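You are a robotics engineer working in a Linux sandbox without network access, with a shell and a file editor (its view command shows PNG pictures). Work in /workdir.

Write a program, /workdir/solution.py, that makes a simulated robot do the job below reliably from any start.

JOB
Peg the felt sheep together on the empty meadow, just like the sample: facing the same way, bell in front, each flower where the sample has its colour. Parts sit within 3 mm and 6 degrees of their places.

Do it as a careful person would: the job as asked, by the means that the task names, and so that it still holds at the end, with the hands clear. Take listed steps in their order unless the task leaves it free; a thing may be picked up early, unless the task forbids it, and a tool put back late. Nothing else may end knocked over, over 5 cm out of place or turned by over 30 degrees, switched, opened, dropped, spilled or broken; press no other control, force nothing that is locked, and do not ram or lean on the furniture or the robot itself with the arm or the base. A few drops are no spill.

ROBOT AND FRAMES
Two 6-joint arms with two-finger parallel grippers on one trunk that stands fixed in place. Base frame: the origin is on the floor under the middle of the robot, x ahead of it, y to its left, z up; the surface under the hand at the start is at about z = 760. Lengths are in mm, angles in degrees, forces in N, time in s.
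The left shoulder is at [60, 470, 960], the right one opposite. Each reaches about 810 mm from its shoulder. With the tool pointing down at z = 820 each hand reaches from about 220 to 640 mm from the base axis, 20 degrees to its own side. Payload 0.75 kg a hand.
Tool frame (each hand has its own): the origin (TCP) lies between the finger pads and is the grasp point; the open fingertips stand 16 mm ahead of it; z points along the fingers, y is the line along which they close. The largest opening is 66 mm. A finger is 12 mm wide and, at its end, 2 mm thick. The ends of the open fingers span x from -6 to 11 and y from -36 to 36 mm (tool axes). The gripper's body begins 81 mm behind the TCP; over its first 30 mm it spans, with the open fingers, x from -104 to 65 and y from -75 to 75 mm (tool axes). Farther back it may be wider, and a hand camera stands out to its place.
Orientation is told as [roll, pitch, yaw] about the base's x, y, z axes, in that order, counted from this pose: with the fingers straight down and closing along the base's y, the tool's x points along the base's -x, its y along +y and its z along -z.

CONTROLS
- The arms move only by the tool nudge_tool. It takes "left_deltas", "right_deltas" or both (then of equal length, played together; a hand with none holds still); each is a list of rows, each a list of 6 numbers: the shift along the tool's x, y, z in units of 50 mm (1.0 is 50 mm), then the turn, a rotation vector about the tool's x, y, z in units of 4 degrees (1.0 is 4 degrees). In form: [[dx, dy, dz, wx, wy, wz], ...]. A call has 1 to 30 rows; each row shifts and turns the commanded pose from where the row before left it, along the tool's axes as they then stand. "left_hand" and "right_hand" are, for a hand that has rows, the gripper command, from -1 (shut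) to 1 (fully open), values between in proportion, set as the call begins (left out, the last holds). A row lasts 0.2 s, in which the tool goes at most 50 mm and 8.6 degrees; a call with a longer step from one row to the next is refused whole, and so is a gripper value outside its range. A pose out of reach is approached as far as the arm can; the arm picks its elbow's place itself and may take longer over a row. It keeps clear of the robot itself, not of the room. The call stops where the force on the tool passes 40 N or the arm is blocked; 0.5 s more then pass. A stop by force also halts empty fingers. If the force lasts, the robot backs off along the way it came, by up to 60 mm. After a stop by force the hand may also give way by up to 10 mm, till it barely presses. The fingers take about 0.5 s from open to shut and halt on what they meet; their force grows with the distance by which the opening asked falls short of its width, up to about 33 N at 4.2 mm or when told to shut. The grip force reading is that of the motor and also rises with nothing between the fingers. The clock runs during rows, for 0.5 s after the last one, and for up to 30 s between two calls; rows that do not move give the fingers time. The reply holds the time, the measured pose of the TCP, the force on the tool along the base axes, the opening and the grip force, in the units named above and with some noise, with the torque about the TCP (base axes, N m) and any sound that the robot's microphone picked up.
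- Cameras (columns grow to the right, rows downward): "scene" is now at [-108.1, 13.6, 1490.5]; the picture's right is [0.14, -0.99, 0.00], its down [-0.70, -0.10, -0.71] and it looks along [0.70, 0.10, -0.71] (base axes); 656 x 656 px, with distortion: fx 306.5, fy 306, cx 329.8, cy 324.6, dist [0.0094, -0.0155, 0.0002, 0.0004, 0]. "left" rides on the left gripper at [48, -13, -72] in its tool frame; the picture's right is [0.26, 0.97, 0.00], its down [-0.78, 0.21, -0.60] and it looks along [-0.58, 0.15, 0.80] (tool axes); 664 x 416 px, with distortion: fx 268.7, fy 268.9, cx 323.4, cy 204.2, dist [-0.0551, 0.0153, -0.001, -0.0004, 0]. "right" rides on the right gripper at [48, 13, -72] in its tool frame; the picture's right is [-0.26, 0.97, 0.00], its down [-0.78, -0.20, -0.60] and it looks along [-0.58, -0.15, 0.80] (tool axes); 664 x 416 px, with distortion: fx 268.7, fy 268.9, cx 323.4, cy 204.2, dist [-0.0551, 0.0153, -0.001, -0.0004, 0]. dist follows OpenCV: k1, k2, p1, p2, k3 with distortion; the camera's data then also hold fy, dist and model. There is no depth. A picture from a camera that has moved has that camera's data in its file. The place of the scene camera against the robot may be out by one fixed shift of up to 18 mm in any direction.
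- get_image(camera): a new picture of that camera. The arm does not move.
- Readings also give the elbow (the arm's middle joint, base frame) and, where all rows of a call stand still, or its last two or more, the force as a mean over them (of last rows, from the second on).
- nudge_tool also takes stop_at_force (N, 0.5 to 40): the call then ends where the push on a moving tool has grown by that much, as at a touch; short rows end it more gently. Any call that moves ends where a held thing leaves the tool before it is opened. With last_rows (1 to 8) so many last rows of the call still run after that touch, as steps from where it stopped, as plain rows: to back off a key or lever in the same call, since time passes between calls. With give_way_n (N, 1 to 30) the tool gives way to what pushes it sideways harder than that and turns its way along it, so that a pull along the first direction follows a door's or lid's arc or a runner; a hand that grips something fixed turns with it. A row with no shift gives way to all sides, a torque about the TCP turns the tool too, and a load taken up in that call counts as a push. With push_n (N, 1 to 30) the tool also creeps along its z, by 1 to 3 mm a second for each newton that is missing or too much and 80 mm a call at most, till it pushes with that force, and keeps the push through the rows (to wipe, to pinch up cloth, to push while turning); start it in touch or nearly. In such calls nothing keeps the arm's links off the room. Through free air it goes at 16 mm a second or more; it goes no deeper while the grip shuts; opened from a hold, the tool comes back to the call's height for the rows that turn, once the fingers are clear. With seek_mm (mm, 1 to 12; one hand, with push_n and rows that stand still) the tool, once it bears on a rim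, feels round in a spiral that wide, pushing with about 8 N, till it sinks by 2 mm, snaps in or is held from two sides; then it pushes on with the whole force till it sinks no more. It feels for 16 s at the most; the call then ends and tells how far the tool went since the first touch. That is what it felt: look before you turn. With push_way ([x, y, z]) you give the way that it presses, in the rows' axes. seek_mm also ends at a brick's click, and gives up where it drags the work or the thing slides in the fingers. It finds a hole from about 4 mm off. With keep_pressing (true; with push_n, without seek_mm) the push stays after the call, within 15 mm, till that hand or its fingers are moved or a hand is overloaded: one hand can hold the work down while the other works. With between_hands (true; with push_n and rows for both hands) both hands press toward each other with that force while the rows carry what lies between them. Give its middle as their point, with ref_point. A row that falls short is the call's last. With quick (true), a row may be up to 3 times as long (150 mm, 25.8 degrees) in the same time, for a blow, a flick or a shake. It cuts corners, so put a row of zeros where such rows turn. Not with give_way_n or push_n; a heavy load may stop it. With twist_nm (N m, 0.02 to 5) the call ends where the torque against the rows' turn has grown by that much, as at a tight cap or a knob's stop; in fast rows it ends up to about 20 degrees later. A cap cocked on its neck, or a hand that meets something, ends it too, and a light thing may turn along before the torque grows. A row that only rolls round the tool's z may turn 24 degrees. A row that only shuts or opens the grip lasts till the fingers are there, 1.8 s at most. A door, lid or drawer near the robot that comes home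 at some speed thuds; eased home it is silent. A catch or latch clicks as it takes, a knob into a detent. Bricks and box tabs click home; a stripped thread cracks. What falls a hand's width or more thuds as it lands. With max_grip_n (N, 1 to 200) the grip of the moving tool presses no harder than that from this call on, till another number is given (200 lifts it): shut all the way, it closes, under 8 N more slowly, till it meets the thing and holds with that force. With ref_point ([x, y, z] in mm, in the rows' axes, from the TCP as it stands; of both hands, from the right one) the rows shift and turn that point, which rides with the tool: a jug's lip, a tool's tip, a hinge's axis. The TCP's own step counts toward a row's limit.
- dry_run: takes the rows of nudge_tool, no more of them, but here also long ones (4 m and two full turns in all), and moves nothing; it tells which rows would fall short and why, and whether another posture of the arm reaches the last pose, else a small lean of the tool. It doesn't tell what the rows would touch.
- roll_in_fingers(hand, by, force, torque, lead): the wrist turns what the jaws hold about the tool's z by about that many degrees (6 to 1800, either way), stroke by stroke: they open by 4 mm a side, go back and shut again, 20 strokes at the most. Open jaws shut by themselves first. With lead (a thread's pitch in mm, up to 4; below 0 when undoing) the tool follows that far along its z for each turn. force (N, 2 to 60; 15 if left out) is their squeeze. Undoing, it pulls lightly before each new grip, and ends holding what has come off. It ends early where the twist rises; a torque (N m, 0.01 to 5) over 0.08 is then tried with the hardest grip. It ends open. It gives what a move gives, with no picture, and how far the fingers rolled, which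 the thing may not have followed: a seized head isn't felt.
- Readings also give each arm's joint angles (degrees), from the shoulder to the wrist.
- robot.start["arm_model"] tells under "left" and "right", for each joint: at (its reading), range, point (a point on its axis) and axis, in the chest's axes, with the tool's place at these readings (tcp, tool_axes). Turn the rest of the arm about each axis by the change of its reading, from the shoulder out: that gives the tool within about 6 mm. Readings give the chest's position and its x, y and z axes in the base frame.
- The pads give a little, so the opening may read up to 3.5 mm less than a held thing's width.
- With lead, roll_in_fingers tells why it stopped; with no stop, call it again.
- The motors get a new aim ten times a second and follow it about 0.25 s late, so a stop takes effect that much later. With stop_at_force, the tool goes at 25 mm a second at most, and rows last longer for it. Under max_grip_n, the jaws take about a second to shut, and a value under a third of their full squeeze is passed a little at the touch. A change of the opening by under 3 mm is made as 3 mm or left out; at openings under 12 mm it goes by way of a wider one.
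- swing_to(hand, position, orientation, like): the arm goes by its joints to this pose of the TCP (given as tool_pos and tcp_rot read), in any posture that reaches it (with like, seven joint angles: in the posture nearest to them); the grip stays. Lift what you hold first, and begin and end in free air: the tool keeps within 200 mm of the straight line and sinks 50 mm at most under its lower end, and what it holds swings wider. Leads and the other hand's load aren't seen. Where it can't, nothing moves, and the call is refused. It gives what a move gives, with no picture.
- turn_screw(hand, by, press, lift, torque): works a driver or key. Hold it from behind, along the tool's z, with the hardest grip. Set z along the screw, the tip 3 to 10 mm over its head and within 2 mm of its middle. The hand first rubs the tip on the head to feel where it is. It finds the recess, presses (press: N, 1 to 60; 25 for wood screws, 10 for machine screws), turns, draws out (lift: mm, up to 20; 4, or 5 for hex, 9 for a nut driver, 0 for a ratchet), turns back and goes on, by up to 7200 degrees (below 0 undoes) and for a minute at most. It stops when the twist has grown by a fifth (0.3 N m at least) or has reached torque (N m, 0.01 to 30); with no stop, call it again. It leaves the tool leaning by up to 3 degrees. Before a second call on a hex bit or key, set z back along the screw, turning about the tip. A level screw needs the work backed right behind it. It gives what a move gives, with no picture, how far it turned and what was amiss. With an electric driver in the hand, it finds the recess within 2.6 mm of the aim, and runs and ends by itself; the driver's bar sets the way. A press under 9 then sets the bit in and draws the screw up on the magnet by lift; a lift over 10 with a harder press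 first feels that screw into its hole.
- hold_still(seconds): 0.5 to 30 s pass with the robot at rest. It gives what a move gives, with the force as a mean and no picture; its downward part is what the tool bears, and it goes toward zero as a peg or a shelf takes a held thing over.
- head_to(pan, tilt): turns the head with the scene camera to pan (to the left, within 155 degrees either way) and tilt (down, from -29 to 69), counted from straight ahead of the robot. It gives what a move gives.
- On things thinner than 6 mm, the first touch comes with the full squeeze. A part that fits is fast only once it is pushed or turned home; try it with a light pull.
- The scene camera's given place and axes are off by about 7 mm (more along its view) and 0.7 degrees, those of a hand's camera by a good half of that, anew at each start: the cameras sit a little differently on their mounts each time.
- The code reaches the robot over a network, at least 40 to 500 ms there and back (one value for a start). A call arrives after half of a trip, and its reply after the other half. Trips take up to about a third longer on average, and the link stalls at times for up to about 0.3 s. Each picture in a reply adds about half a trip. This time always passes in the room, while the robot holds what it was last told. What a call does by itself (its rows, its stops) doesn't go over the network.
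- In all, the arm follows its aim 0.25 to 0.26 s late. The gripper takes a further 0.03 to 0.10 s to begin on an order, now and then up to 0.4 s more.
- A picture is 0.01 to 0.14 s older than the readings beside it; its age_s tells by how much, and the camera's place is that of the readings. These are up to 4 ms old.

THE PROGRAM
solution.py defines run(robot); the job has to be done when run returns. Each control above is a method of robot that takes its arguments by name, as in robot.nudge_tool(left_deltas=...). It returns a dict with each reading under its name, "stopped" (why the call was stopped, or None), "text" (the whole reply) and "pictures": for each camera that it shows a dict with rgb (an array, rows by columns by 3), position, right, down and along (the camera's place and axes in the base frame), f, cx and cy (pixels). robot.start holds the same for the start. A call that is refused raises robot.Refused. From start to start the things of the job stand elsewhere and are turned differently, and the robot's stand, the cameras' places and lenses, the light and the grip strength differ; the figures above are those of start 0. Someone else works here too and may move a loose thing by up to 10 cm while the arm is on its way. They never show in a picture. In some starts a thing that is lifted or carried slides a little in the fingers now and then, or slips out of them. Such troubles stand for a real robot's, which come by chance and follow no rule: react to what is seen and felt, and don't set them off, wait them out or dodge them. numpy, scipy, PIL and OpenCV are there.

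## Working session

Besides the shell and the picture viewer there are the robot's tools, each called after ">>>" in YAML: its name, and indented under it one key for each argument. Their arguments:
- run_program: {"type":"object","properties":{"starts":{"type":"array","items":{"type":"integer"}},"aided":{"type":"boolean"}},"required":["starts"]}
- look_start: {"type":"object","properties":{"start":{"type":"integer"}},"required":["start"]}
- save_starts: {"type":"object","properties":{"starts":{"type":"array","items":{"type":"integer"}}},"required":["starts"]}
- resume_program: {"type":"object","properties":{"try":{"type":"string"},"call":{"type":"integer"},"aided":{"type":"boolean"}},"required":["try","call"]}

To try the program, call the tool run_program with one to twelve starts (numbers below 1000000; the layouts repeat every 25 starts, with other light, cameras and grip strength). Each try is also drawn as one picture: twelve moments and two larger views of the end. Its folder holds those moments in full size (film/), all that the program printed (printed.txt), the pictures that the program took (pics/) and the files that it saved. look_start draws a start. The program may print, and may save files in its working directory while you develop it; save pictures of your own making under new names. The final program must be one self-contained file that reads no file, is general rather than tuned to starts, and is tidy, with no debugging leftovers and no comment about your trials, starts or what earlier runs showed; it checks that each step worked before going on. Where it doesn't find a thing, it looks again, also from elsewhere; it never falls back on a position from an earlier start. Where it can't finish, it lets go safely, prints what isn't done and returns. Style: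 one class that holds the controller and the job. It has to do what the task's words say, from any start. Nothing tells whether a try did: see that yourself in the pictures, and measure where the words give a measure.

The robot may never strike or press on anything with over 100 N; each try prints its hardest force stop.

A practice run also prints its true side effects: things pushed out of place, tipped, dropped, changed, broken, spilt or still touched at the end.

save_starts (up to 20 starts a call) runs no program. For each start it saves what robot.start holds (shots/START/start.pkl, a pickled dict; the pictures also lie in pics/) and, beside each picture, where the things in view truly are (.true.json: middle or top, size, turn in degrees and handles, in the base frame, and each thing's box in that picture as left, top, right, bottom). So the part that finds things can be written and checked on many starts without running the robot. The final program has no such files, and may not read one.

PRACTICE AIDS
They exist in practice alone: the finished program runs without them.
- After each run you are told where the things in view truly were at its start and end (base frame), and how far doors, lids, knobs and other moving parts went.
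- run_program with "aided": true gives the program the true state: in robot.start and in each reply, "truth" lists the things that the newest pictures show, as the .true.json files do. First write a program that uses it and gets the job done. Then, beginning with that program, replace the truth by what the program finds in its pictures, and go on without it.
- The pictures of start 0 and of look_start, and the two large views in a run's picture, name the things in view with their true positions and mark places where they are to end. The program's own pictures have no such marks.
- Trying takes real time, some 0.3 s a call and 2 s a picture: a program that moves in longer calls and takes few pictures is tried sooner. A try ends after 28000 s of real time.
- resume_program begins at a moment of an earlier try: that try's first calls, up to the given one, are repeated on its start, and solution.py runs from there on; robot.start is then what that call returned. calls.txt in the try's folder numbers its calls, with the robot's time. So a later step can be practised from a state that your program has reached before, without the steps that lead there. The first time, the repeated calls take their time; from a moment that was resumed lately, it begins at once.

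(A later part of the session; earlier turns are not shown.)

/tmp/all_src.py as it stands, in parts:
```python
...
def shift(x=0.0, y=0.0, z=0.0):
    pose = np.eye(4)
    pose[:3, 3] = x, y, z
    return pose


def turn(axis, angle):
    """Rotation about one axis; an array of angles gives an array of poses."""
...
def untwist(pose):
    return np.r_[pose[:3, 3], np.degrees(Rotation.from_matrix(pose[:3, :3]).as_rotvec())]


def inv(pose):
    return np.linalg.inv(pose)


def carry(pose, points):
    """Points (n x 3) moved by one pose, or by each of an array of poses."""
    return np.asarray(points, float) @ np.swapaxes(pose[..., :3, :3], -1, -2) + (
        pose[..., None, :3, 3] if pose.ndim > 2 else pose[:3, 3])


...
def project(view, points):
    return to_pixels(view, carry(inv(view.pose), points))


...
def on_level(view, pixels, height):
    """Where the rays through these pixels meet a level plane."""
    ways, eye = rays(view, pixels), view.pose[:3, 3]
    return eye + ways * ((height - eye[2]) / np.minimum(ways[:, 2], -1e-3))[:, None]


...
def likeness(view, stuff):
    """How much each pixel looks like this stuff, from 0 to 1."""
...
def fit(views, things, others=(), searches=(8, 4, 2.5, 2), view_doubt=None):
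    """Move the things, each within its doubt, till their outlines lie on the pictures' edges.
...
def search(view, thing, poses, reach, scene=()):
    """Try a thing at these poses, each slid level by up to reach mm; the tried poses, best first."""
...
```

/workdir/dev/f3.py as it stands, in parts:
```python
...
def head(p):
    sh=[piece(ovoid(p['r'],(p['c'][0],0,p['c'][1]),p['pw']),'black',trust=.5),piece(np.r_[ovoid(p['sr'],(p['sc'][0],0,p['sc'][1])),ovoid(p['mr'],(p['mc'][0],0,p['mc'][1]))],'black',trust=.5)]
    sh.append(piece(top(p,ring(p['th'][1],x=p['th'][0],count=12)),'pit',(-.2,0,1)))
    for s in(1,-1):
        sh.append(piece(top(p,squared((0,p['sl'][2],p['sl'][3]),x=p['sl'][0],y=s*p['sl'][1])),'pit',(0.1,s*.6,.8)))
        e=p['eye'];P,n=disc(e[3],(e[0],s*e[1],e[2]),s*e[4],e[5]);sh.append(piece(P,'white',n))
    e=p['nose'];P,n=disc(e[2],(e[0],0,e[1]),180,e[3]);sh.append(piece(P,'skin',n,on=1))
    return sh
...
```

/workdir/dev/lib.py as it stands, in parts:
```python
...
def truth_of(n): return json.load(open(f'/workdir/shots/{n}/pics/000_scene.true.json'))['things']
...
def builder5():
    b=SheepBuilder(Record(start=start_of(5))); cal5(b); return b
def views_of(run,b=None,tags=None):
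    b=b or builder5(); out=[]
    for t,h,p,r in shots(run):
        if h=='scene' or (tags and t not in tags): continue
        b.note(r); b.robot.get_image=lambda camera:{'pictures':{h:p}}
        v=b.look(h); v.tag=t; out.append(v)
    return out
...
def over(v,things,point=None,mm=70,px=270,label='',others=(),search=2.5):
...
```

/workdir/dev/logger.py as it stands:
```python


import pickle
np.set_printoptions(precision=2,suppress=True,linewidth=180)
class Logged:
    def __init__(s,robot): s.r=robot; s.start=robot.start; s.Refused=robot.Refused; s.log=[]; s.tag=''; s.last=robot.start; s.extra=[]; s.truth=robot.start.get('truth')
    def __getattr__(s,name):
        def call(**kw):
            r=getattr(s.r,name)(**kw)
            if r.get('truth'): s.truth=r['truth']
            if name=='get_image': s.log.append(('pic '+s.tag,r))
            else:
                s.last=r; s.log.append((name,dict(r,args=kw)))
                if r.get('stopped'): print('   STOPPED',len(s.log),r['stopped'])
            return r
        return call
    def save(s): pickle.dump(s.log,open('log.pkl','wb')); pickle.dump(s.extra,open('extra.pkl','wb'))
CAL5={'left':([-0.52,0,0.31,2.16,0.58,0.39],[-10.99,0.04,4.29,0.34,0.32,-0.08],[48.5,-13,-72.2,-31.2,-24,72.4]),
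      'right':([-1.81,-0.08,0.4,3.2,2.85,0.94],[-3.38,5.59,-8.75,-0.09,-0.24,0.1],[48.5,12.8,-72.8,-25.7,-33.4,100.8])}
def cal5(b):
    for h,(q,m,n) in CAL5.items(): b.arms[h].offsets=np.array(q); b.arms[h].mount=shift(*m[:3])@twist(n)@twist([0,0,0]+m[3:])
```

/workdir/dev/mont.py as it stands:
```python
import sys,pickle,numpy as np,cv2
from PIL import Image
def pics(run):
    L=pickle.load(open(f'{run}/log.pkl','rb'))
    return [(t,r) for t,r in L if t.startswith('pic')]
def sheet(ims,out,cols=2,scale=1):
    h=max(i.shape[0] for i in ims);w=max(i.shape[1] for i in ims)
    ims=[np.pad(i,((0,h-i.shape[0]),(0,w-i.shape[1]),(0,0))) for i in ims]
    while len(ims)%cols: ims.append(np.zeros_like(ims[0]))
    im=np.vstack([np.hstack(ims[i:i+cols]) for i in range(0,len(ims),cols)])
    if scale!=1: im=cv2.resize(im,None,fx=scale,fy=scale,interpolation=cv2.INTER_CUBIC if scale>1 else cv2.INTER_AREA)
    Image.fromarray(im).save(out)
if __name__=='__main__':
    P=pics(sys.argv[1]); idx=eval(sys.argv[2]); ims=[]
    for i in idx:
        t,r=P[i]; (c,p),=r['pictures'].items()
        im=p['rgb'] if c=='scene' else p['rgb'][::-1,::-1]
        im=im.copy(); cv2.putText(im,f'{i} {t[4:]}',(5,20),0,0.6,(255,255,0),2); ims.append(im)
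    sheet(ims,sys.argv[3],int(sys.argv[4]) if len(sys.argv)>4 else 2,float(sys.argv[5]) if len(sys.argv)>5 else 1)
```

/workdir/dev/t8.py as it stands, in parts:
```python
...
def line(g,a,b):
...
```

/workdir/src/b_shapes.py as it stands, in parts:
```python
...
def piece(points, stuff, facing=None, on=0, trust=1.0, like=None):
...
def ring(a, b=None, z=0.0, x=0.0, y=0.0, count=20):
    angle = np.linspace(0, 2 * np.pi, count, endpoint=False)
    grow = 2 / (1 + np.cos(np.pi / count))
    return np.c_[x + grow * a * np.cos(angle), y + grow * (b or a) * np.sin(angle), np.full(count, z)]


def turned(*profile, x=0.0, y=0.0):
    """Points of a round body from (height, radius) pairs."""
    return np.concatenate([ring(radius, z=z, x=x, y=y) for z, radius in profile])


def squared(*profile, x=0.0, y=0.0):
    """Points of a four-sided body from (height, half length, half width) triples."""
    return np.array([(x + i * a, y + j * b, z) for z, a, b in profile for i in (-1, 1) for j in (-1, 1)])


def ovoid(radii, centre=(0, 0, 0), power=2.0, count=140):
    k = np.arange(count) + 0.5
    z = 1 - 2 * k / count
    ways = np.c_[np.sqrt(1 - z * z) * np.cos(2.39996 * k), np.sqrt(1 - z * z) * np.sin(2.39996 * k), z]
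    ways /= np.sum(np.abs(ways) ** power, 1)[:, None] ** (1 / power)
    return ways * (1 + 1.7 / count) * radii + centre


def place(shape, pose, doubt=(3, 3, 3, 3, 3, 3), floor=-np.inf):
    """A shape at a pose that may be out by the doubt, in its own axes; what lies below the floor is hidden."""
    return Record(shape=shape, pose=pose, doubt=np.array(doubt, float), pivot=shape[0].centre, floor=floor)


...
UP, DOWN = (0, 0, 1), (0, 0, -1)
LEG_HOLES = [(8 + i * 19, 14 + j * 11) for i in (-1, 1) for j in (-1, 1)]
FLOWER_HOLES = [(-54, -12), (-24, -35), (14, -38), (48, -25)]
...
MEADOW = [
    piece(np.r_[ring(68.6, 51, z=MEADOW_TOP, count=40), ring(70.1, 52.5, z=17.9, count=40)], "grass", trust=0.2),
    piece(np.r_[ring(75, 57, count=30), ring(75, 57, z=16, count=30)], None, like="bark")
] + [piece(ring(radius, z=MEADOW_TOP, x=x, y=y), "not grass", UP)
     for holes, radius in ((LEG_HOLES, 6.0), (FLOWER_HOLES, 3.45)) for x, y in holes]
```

View /workdir/v_b.png

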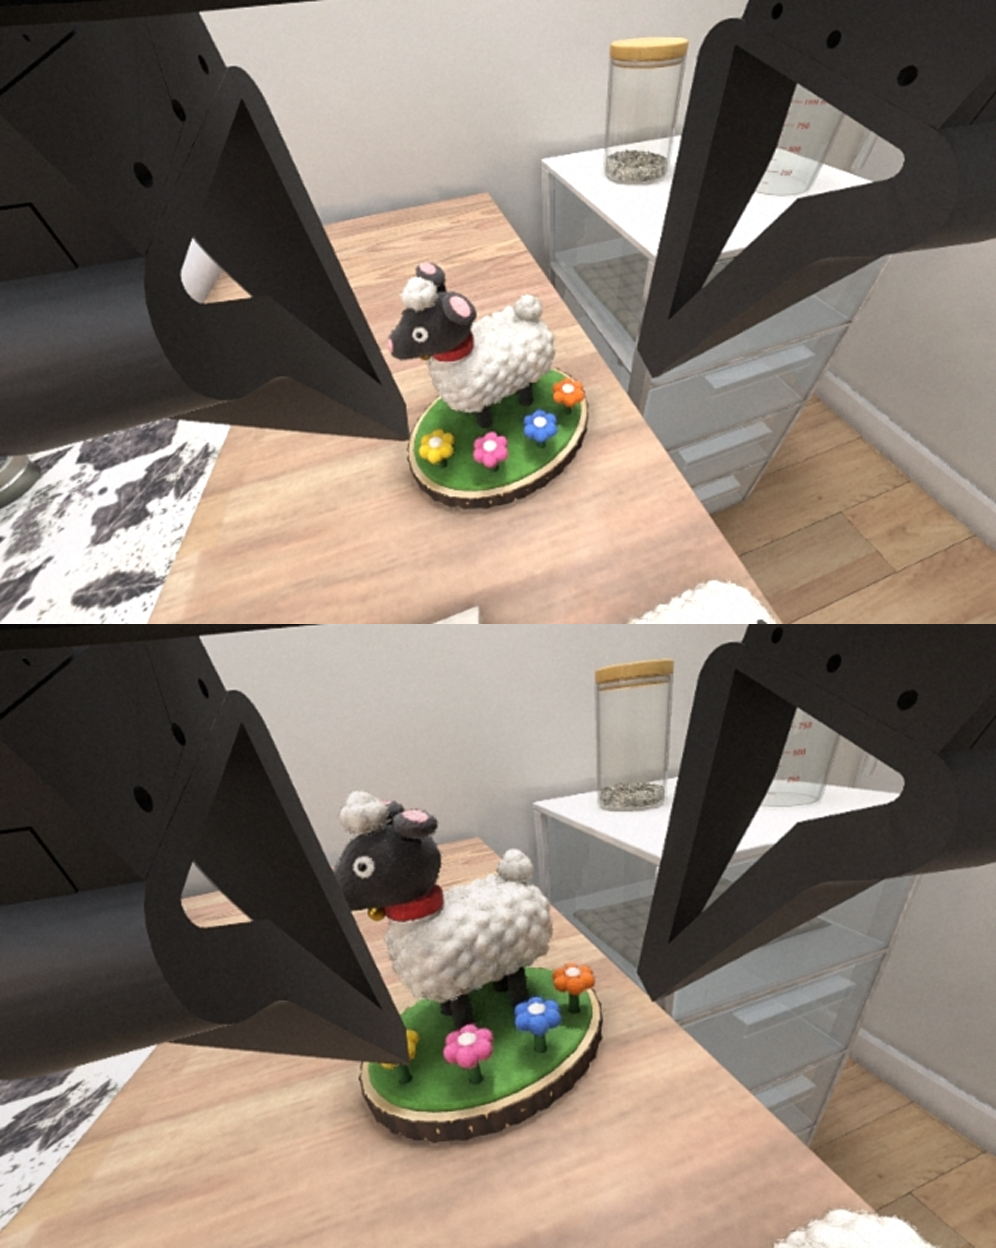

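View /workdir/v_a.png

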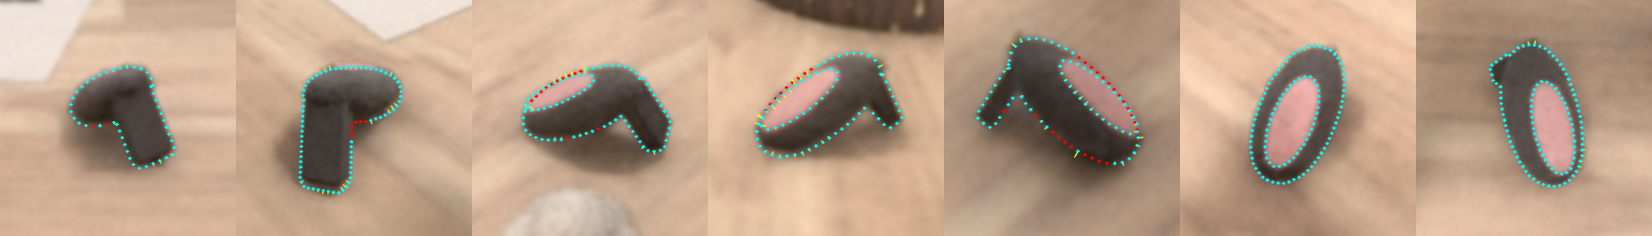

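```bash
cd /workdir; cat >> src/b_shapes.py <<'E'


def mark(stuff, centre, azimuth, rise, points, on=0, trust=1.0):
    """A flat mark on a piece, looking toward this azimuth and this high above the level."""
    frame = shift(*centre) @ turn("z", azimuth) @ turn("y", 90 - rise)
    return piece(carry(frame, points), stuff, frame[:3, 2], on, trust)


def on_skull(points):
    """These points, lifted or lowered onto the top of the head."""
    inside = 1 - np.sum(((points[:, :2] - SKULL_CENTRE[:2]) / SKULL_RADII[:2]) ** 2, 1)
    return np.c_[points[:, :2], SKULL_CENTRE[2] + SKULL_RADII[2] * np.sqrt(inside)]


def flower(colour):
    petal = ovoid((4.2, 4.7, 4.2), (7.5, 0, 37.4), count=50)
    return [piece(turned((0, 2.4), (0.8, 2.9), (36, 2.9)), "stem")] + [
        piece(carry(turn("z", angle), petal), colour, trust=0.4) for angle in range(0, 360, 60)
    ] + [piece(ovoid((5, 5, 4.5), (0, 0, 38.5), count=50), None, like=colour)]


NECK, TAIL = -27.6, 32.5
SKULL_CENTRE, SKULL_RADII = np.array([3.9, 0, 15.9]), np.array([24.3, 18.2, 19.1])
CROWN, EAR_SLOT = -2.0, (12.9, 9.6)
LEG = [piece(turned((0, 3.8), (2.6, 5.5), (53.4, 5.5), (56, 3.8)), "black")]
BODY = [
    piece(ovoid((44.1, 27.6, 22.2), (0, 0, 21.2), 3.9, 200), "wool", trust=0.1),
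    piece(squared((46, 4.4, 4.4), (69.6, 4.4, 4.4), (70.5, 3.8, 3.8), x=NECK), "peg"),
    piece(turned((40, 14), (46, 14), x=NECK), None, like="wool"),
    mark("pit", (TAIL, 0, 42.5), 0, 78, ring(3.3, count=12))]
COLLAR = [
    piece(turned((0, 14), (1, 15), (7.7, 15), (8.7, 14)), "red", trust=0.5),
    piece(ovoid((4, 4, 4), (-18.6, 0, 4.5), count=80), "gold"),
    piece(squared((8.7, 4.7, 4.7)), "pit", UP)]
HEAD = [
    piece(np.maximum(ovoid(SKULL_RADII, SKULL_CENTRE), [-99, -99, 0]), "black", trust=0.4),
    piece(np.r_[ovoid((5.5, 9.8, 10.3), (-21.7, 0, 10.2)), ovoid((12.4, 14.4, 12.9), (-8.7, 0, 13.9))],
          "black", trust=0.4),
    piece(on_skull(ring(3.3, x=CROWN, count=12)), "pit", (-0.2, 0, 1)),
    mark("skin", (-26.9, 0, 13.8), 180, 20, ring(4.4, count=12), on=1)
] + [piece(on_skull(squared((0, 4.2, 2.5), x=EAR_SLOT[0], y=side * EAR_SLOT[1])), "pit", (0.1, 0.6 * side, 0.8))
     for side in (1, -1)
     ] + [mark("white", (-10.4, 12.1 * side, 23.2), 123 * side, 24, ring(4.6, count=12)) for side in (1, -1)]
EAR = [
    piece(carry(shift(0, 11.8, 14.3) @ turn("x", -3.3), ovoid((7.8, 14.6, 5.0), power=2.2)), "black", trust=0.6),
    piece(squared((0, 3.3, 1.4), (1.3, 3.9, 2.0), (14, 3.9, 2.0)), "black"),
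    mark("skin", (0, 14.7, 18.3), 90, 86.7, ring(9.4, 4.1, count=16))]
TUFT = [
    piece(ovoid((9.7, 9.7, 9.2), (0, 0, 19.7)), "wool", trust=0.2),
    piece(turned((0, 2.4), (0.8, 2.9), (14, 2.9)), "peg")]
COLOURS = ("yellow", "pink", "blue", "orange")
SHAPES = dict(leg=LEG, body=BODY, collar=COLLAR, head=HEAD, ear=EAR, tuft=TUFT,
              **{colour: flower(colour) for colour in COLOURS})
E
cat > dev/f5.py <<'E'
exec(open('/workdir/dev/lib.py').read())
V=views_of('004_start5');V=[V[i] for i in(10,11,12)]
v=V[1]
g=cv2.connectedComponentsWithStats((likeness(v,'grass')>.5).astype(np.uint8));k=1+np.argmax(g[2][1:,4]);c=on_level(v,[g[3][k]],780)[0];print(c)
m=place(MEADOW[:2],np.eye(4),(10,10,1,.5,.5,8))
fl=[place(SHAPES[col],shift(x,y,6)) for col,(x,y) in zip(COLOURS,FLOWER_HOLES)]
whole=place(MEADOW[:2]+[piece(carry(f.pose,q.points),q.stuff,trust=q.trust,like=q.like) for f in fl for q in f.shape[1:]],np.eye(4),(10,10,2,1,1,8))
r=search(v,whole,[shift(c[0],c[1],760)@turn('z',a) for a in range(-100,-20,8)],30);print([(round(x.score,2),untwist(x.pose)) for x in r[:2]])
whole.pose=r[0].pose
t=time.time();fit([V[1],V[2],V[0]],[whole],view_doubt=np.array([3,3,3,.3,.3,.3]));print(time.time()-t,untwist(whole.pose),whole.match,whole.count)
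M=whole.pose
B=M@shift(8,14,45);H=B@shift(NECK-4,0,55)
parts={c:M@f.pose for c,f in zip(COLOURS,fl)}
parts.update(body=B,collar=B@shift(NECK,0,46),head=H,ear1=H@shift(*EAR_SLOT,21),ear2=H@shift(EAR_SLOT[0],-EAR_SLOT[1],21)@turn('z',180),tuft1=H@shift(CROWN,0,24),tuft2=B@shift(TAIL,0,33))
for i,(x,y) in enumerate(LEG_HOLES): parts[f'leg{i}']=M@shift(x,y,6)
T={k:place(SHAPES[k.rstrip('0123')],p,(4,1.5,4,1,1,2),780) for k,p in parts.items()}
m.pose=M;m.doubt=np.array([2,2,.5,.3,.3,2.])
t=time.time();fit([V[1],V[2],V[0]],[m]+list(T.values()),searches=(10,6,4,3,2),view_doubt=np.array([1,1,1,.2,.2,.2]));print(time.time()-t)
for k,t in T.items(): print(k,untwist(inv(m.pose)@t.pose),round(t.match,2),t.count)
sheet([over(v,[m]+list(T.values()),carry(M,[0,0,80]),190,560) for v in V],'v_a.png',3)
print(sorted({t['tilt'] for n in range(30) for t in truth_of(n) if 'ear' in t['name']}),sorted({t['tilt'] for n in range(30) for t in truth_of(n) if 'tuft' in t['name']}))
E
python3 dev/f5.py
```

```text
[ 639.97 -136.8   780.  ]
[(np.float64(0.2), array([ 670.81, -149.71,  760.  ,    0.  ,    0.  ,  -76.  ])), (np.float64(0.18), array([ 665.24, -146.27,  760.  ,    0.  ,    0.  ,  -68.  ]))]
0.08540773391723633 [ 665.79 -151.96  759.66   -0.81    0.38  -76.64] 0.8594777085447185 633
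0.7103738784790039
yellow [-53.41 -11.39   6.45   0.1   -0.21  -0.78] 0.87 78
pink [-24.72 -34.97   7.39   0.07  -0.5   -0.89] 0.9 107
blue [ 12.6  -38.55   7.28   0.22  -0.35  -0.94] 0.98 103
orange [ 47.   -25.43   6.03   0.03   0.09  -0.83] 0.84 99
body [ 7.04 13.16 51.4   0.22 -0.76 -0.2 ] 0.92 222
collar [-19.78  15.01  96.82  -0.14   0.13  -0.9 ] 0.95 59
head [-29.66  15.36 104.61   0.65  -0.15  -0.88] 0.95 172
ear1 [-16.39  24.65 127.42  -0.18   0.02  -1.13] 0.8 58
ear2 [-16.84   4.78 127.25  -0.45  -0.87 178.42] 0.88 82
tuft1 [-31.33  15.04 126.42  -0.1   -0.06  -0.86] 0.71 81
tuft2 [41.07 13.92 81.19 -0.11 -0.06 -0.89] 0.7 46
leg0 [-11.18   3.18   6.17  -0.14  -0.15  -0.87] 0.94 29
leg1 [-10.53  25.18   6.14  -0.11  -0.07  -0.87] 1.0 3
leg2 [26.62  2.65  6.22 -0.18 -0.19 -0.88] 0.94 27
leg3 [27.22 24.61  6.18 -0.11 -0.06 -0.87] 1.0 2
[24, 31] [0]
```

View /workdir/v_a.png

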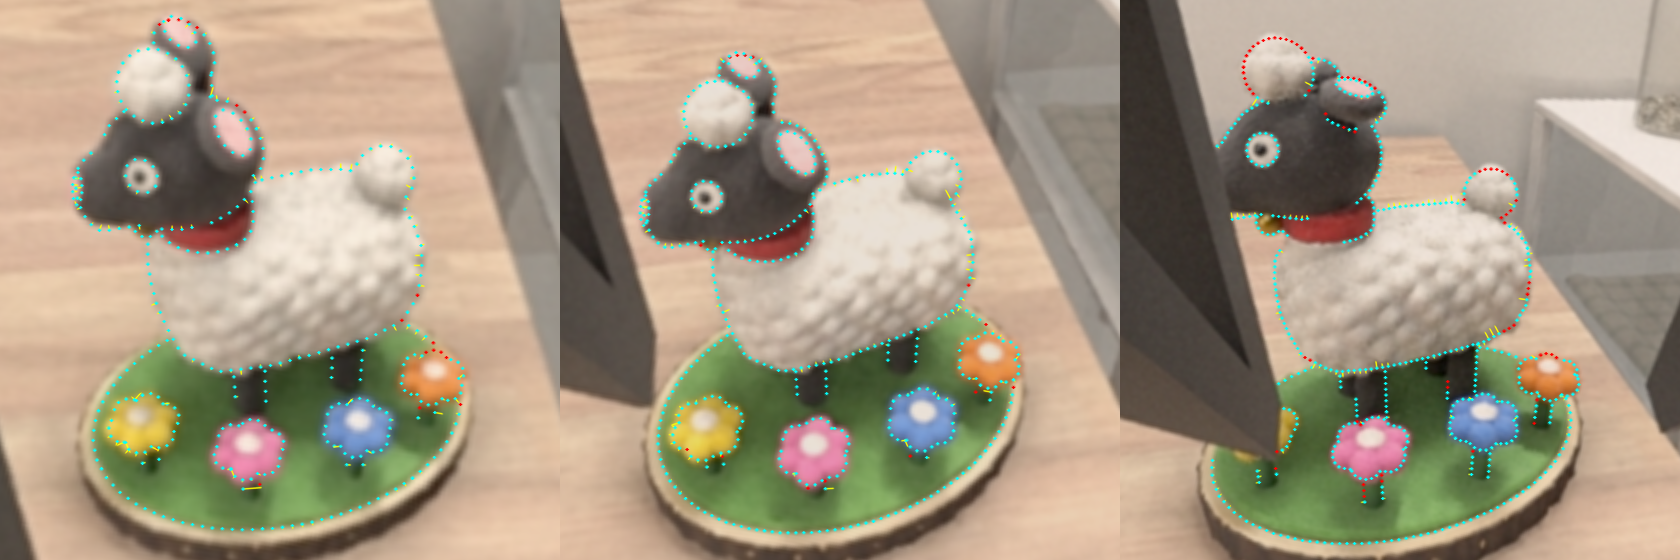

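```bash
cd /workdir; cat > dev/f6.py <<'E'
exec(open('/workdir/dev/lib.py').read())
b=builder5();print(b.arms['left'].range,b.arms['right'].range,b.arms['left'].crank)
V=views_of('004_start5')+[v for v in views_of('007_start5') if v.tag in('leg','flower','tuft')]
def ortho(v,c,z,w=420,h=260,yaw=0,s=2):
    u,t=np.meshgrid(np.arange(w*s)/s-w/2,np.arange(h*s)/s-h/2)
    P=np.stack([c[0]-t,c[1]-u,np.full(u.shape,z)],-1)
    px=project(v,P.reshape(-1,3)).reshape(*u.shape,2)
    im=np.clip(cv2.remap(v.rgb,px[...,0].astype('f'),px[...,1].astype('f'),cv2.INTER_CUBIC),0,255).astype(np.uint8)
    for k in range(-200,201,50):
        cv2.line(im,(int((k+w/2)*s),0),(int((k+w/2)*s),h*s),(0,255,255),1);cv2.line(im,(0,int((k+h/2)*s)),(w*s,int((k+h/2)*s)),(0,255,255),1)
    return im
sheet([ortho(V[i],(280,-50),774) for i in(9,18,-1,-2)],'v_a.png',2)
for n in range(25): print(n,[(t['name'][-4:],t['tilt'],t['centre'][2]) for t in truth_of(n) if t['tilt'] not in(0,31) or ('ear' in t['name'] and t['centre'][2]!=764)],end=' ')
E
python3 dev/f6.py
```

```text
[[-175.  175.]
 [-104.   70.]
 [   2.  178.]
 [-175.  175.]
 [-105.  126.]
 [-175.  175.]] [[-175.  175.]
 [-104.   70.]
 [   2.  178.]
 [-175.  175.]
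 [-105.  126.]
 [-175.  175.]] 11.230629806862396
0 [] 1 [] 2 [] 3 [] 4 [] 5 [] 6 [] 7 [] 8 [] 9 [] 10 [] 11 [] 12 [] 13 [] 14 [] 15 [] 16 [] 17 [] 18 [(' ear', 24, 773.0)] 19 [] 20 [] 21 [] 22 [] 23 [] 24 [] 
```

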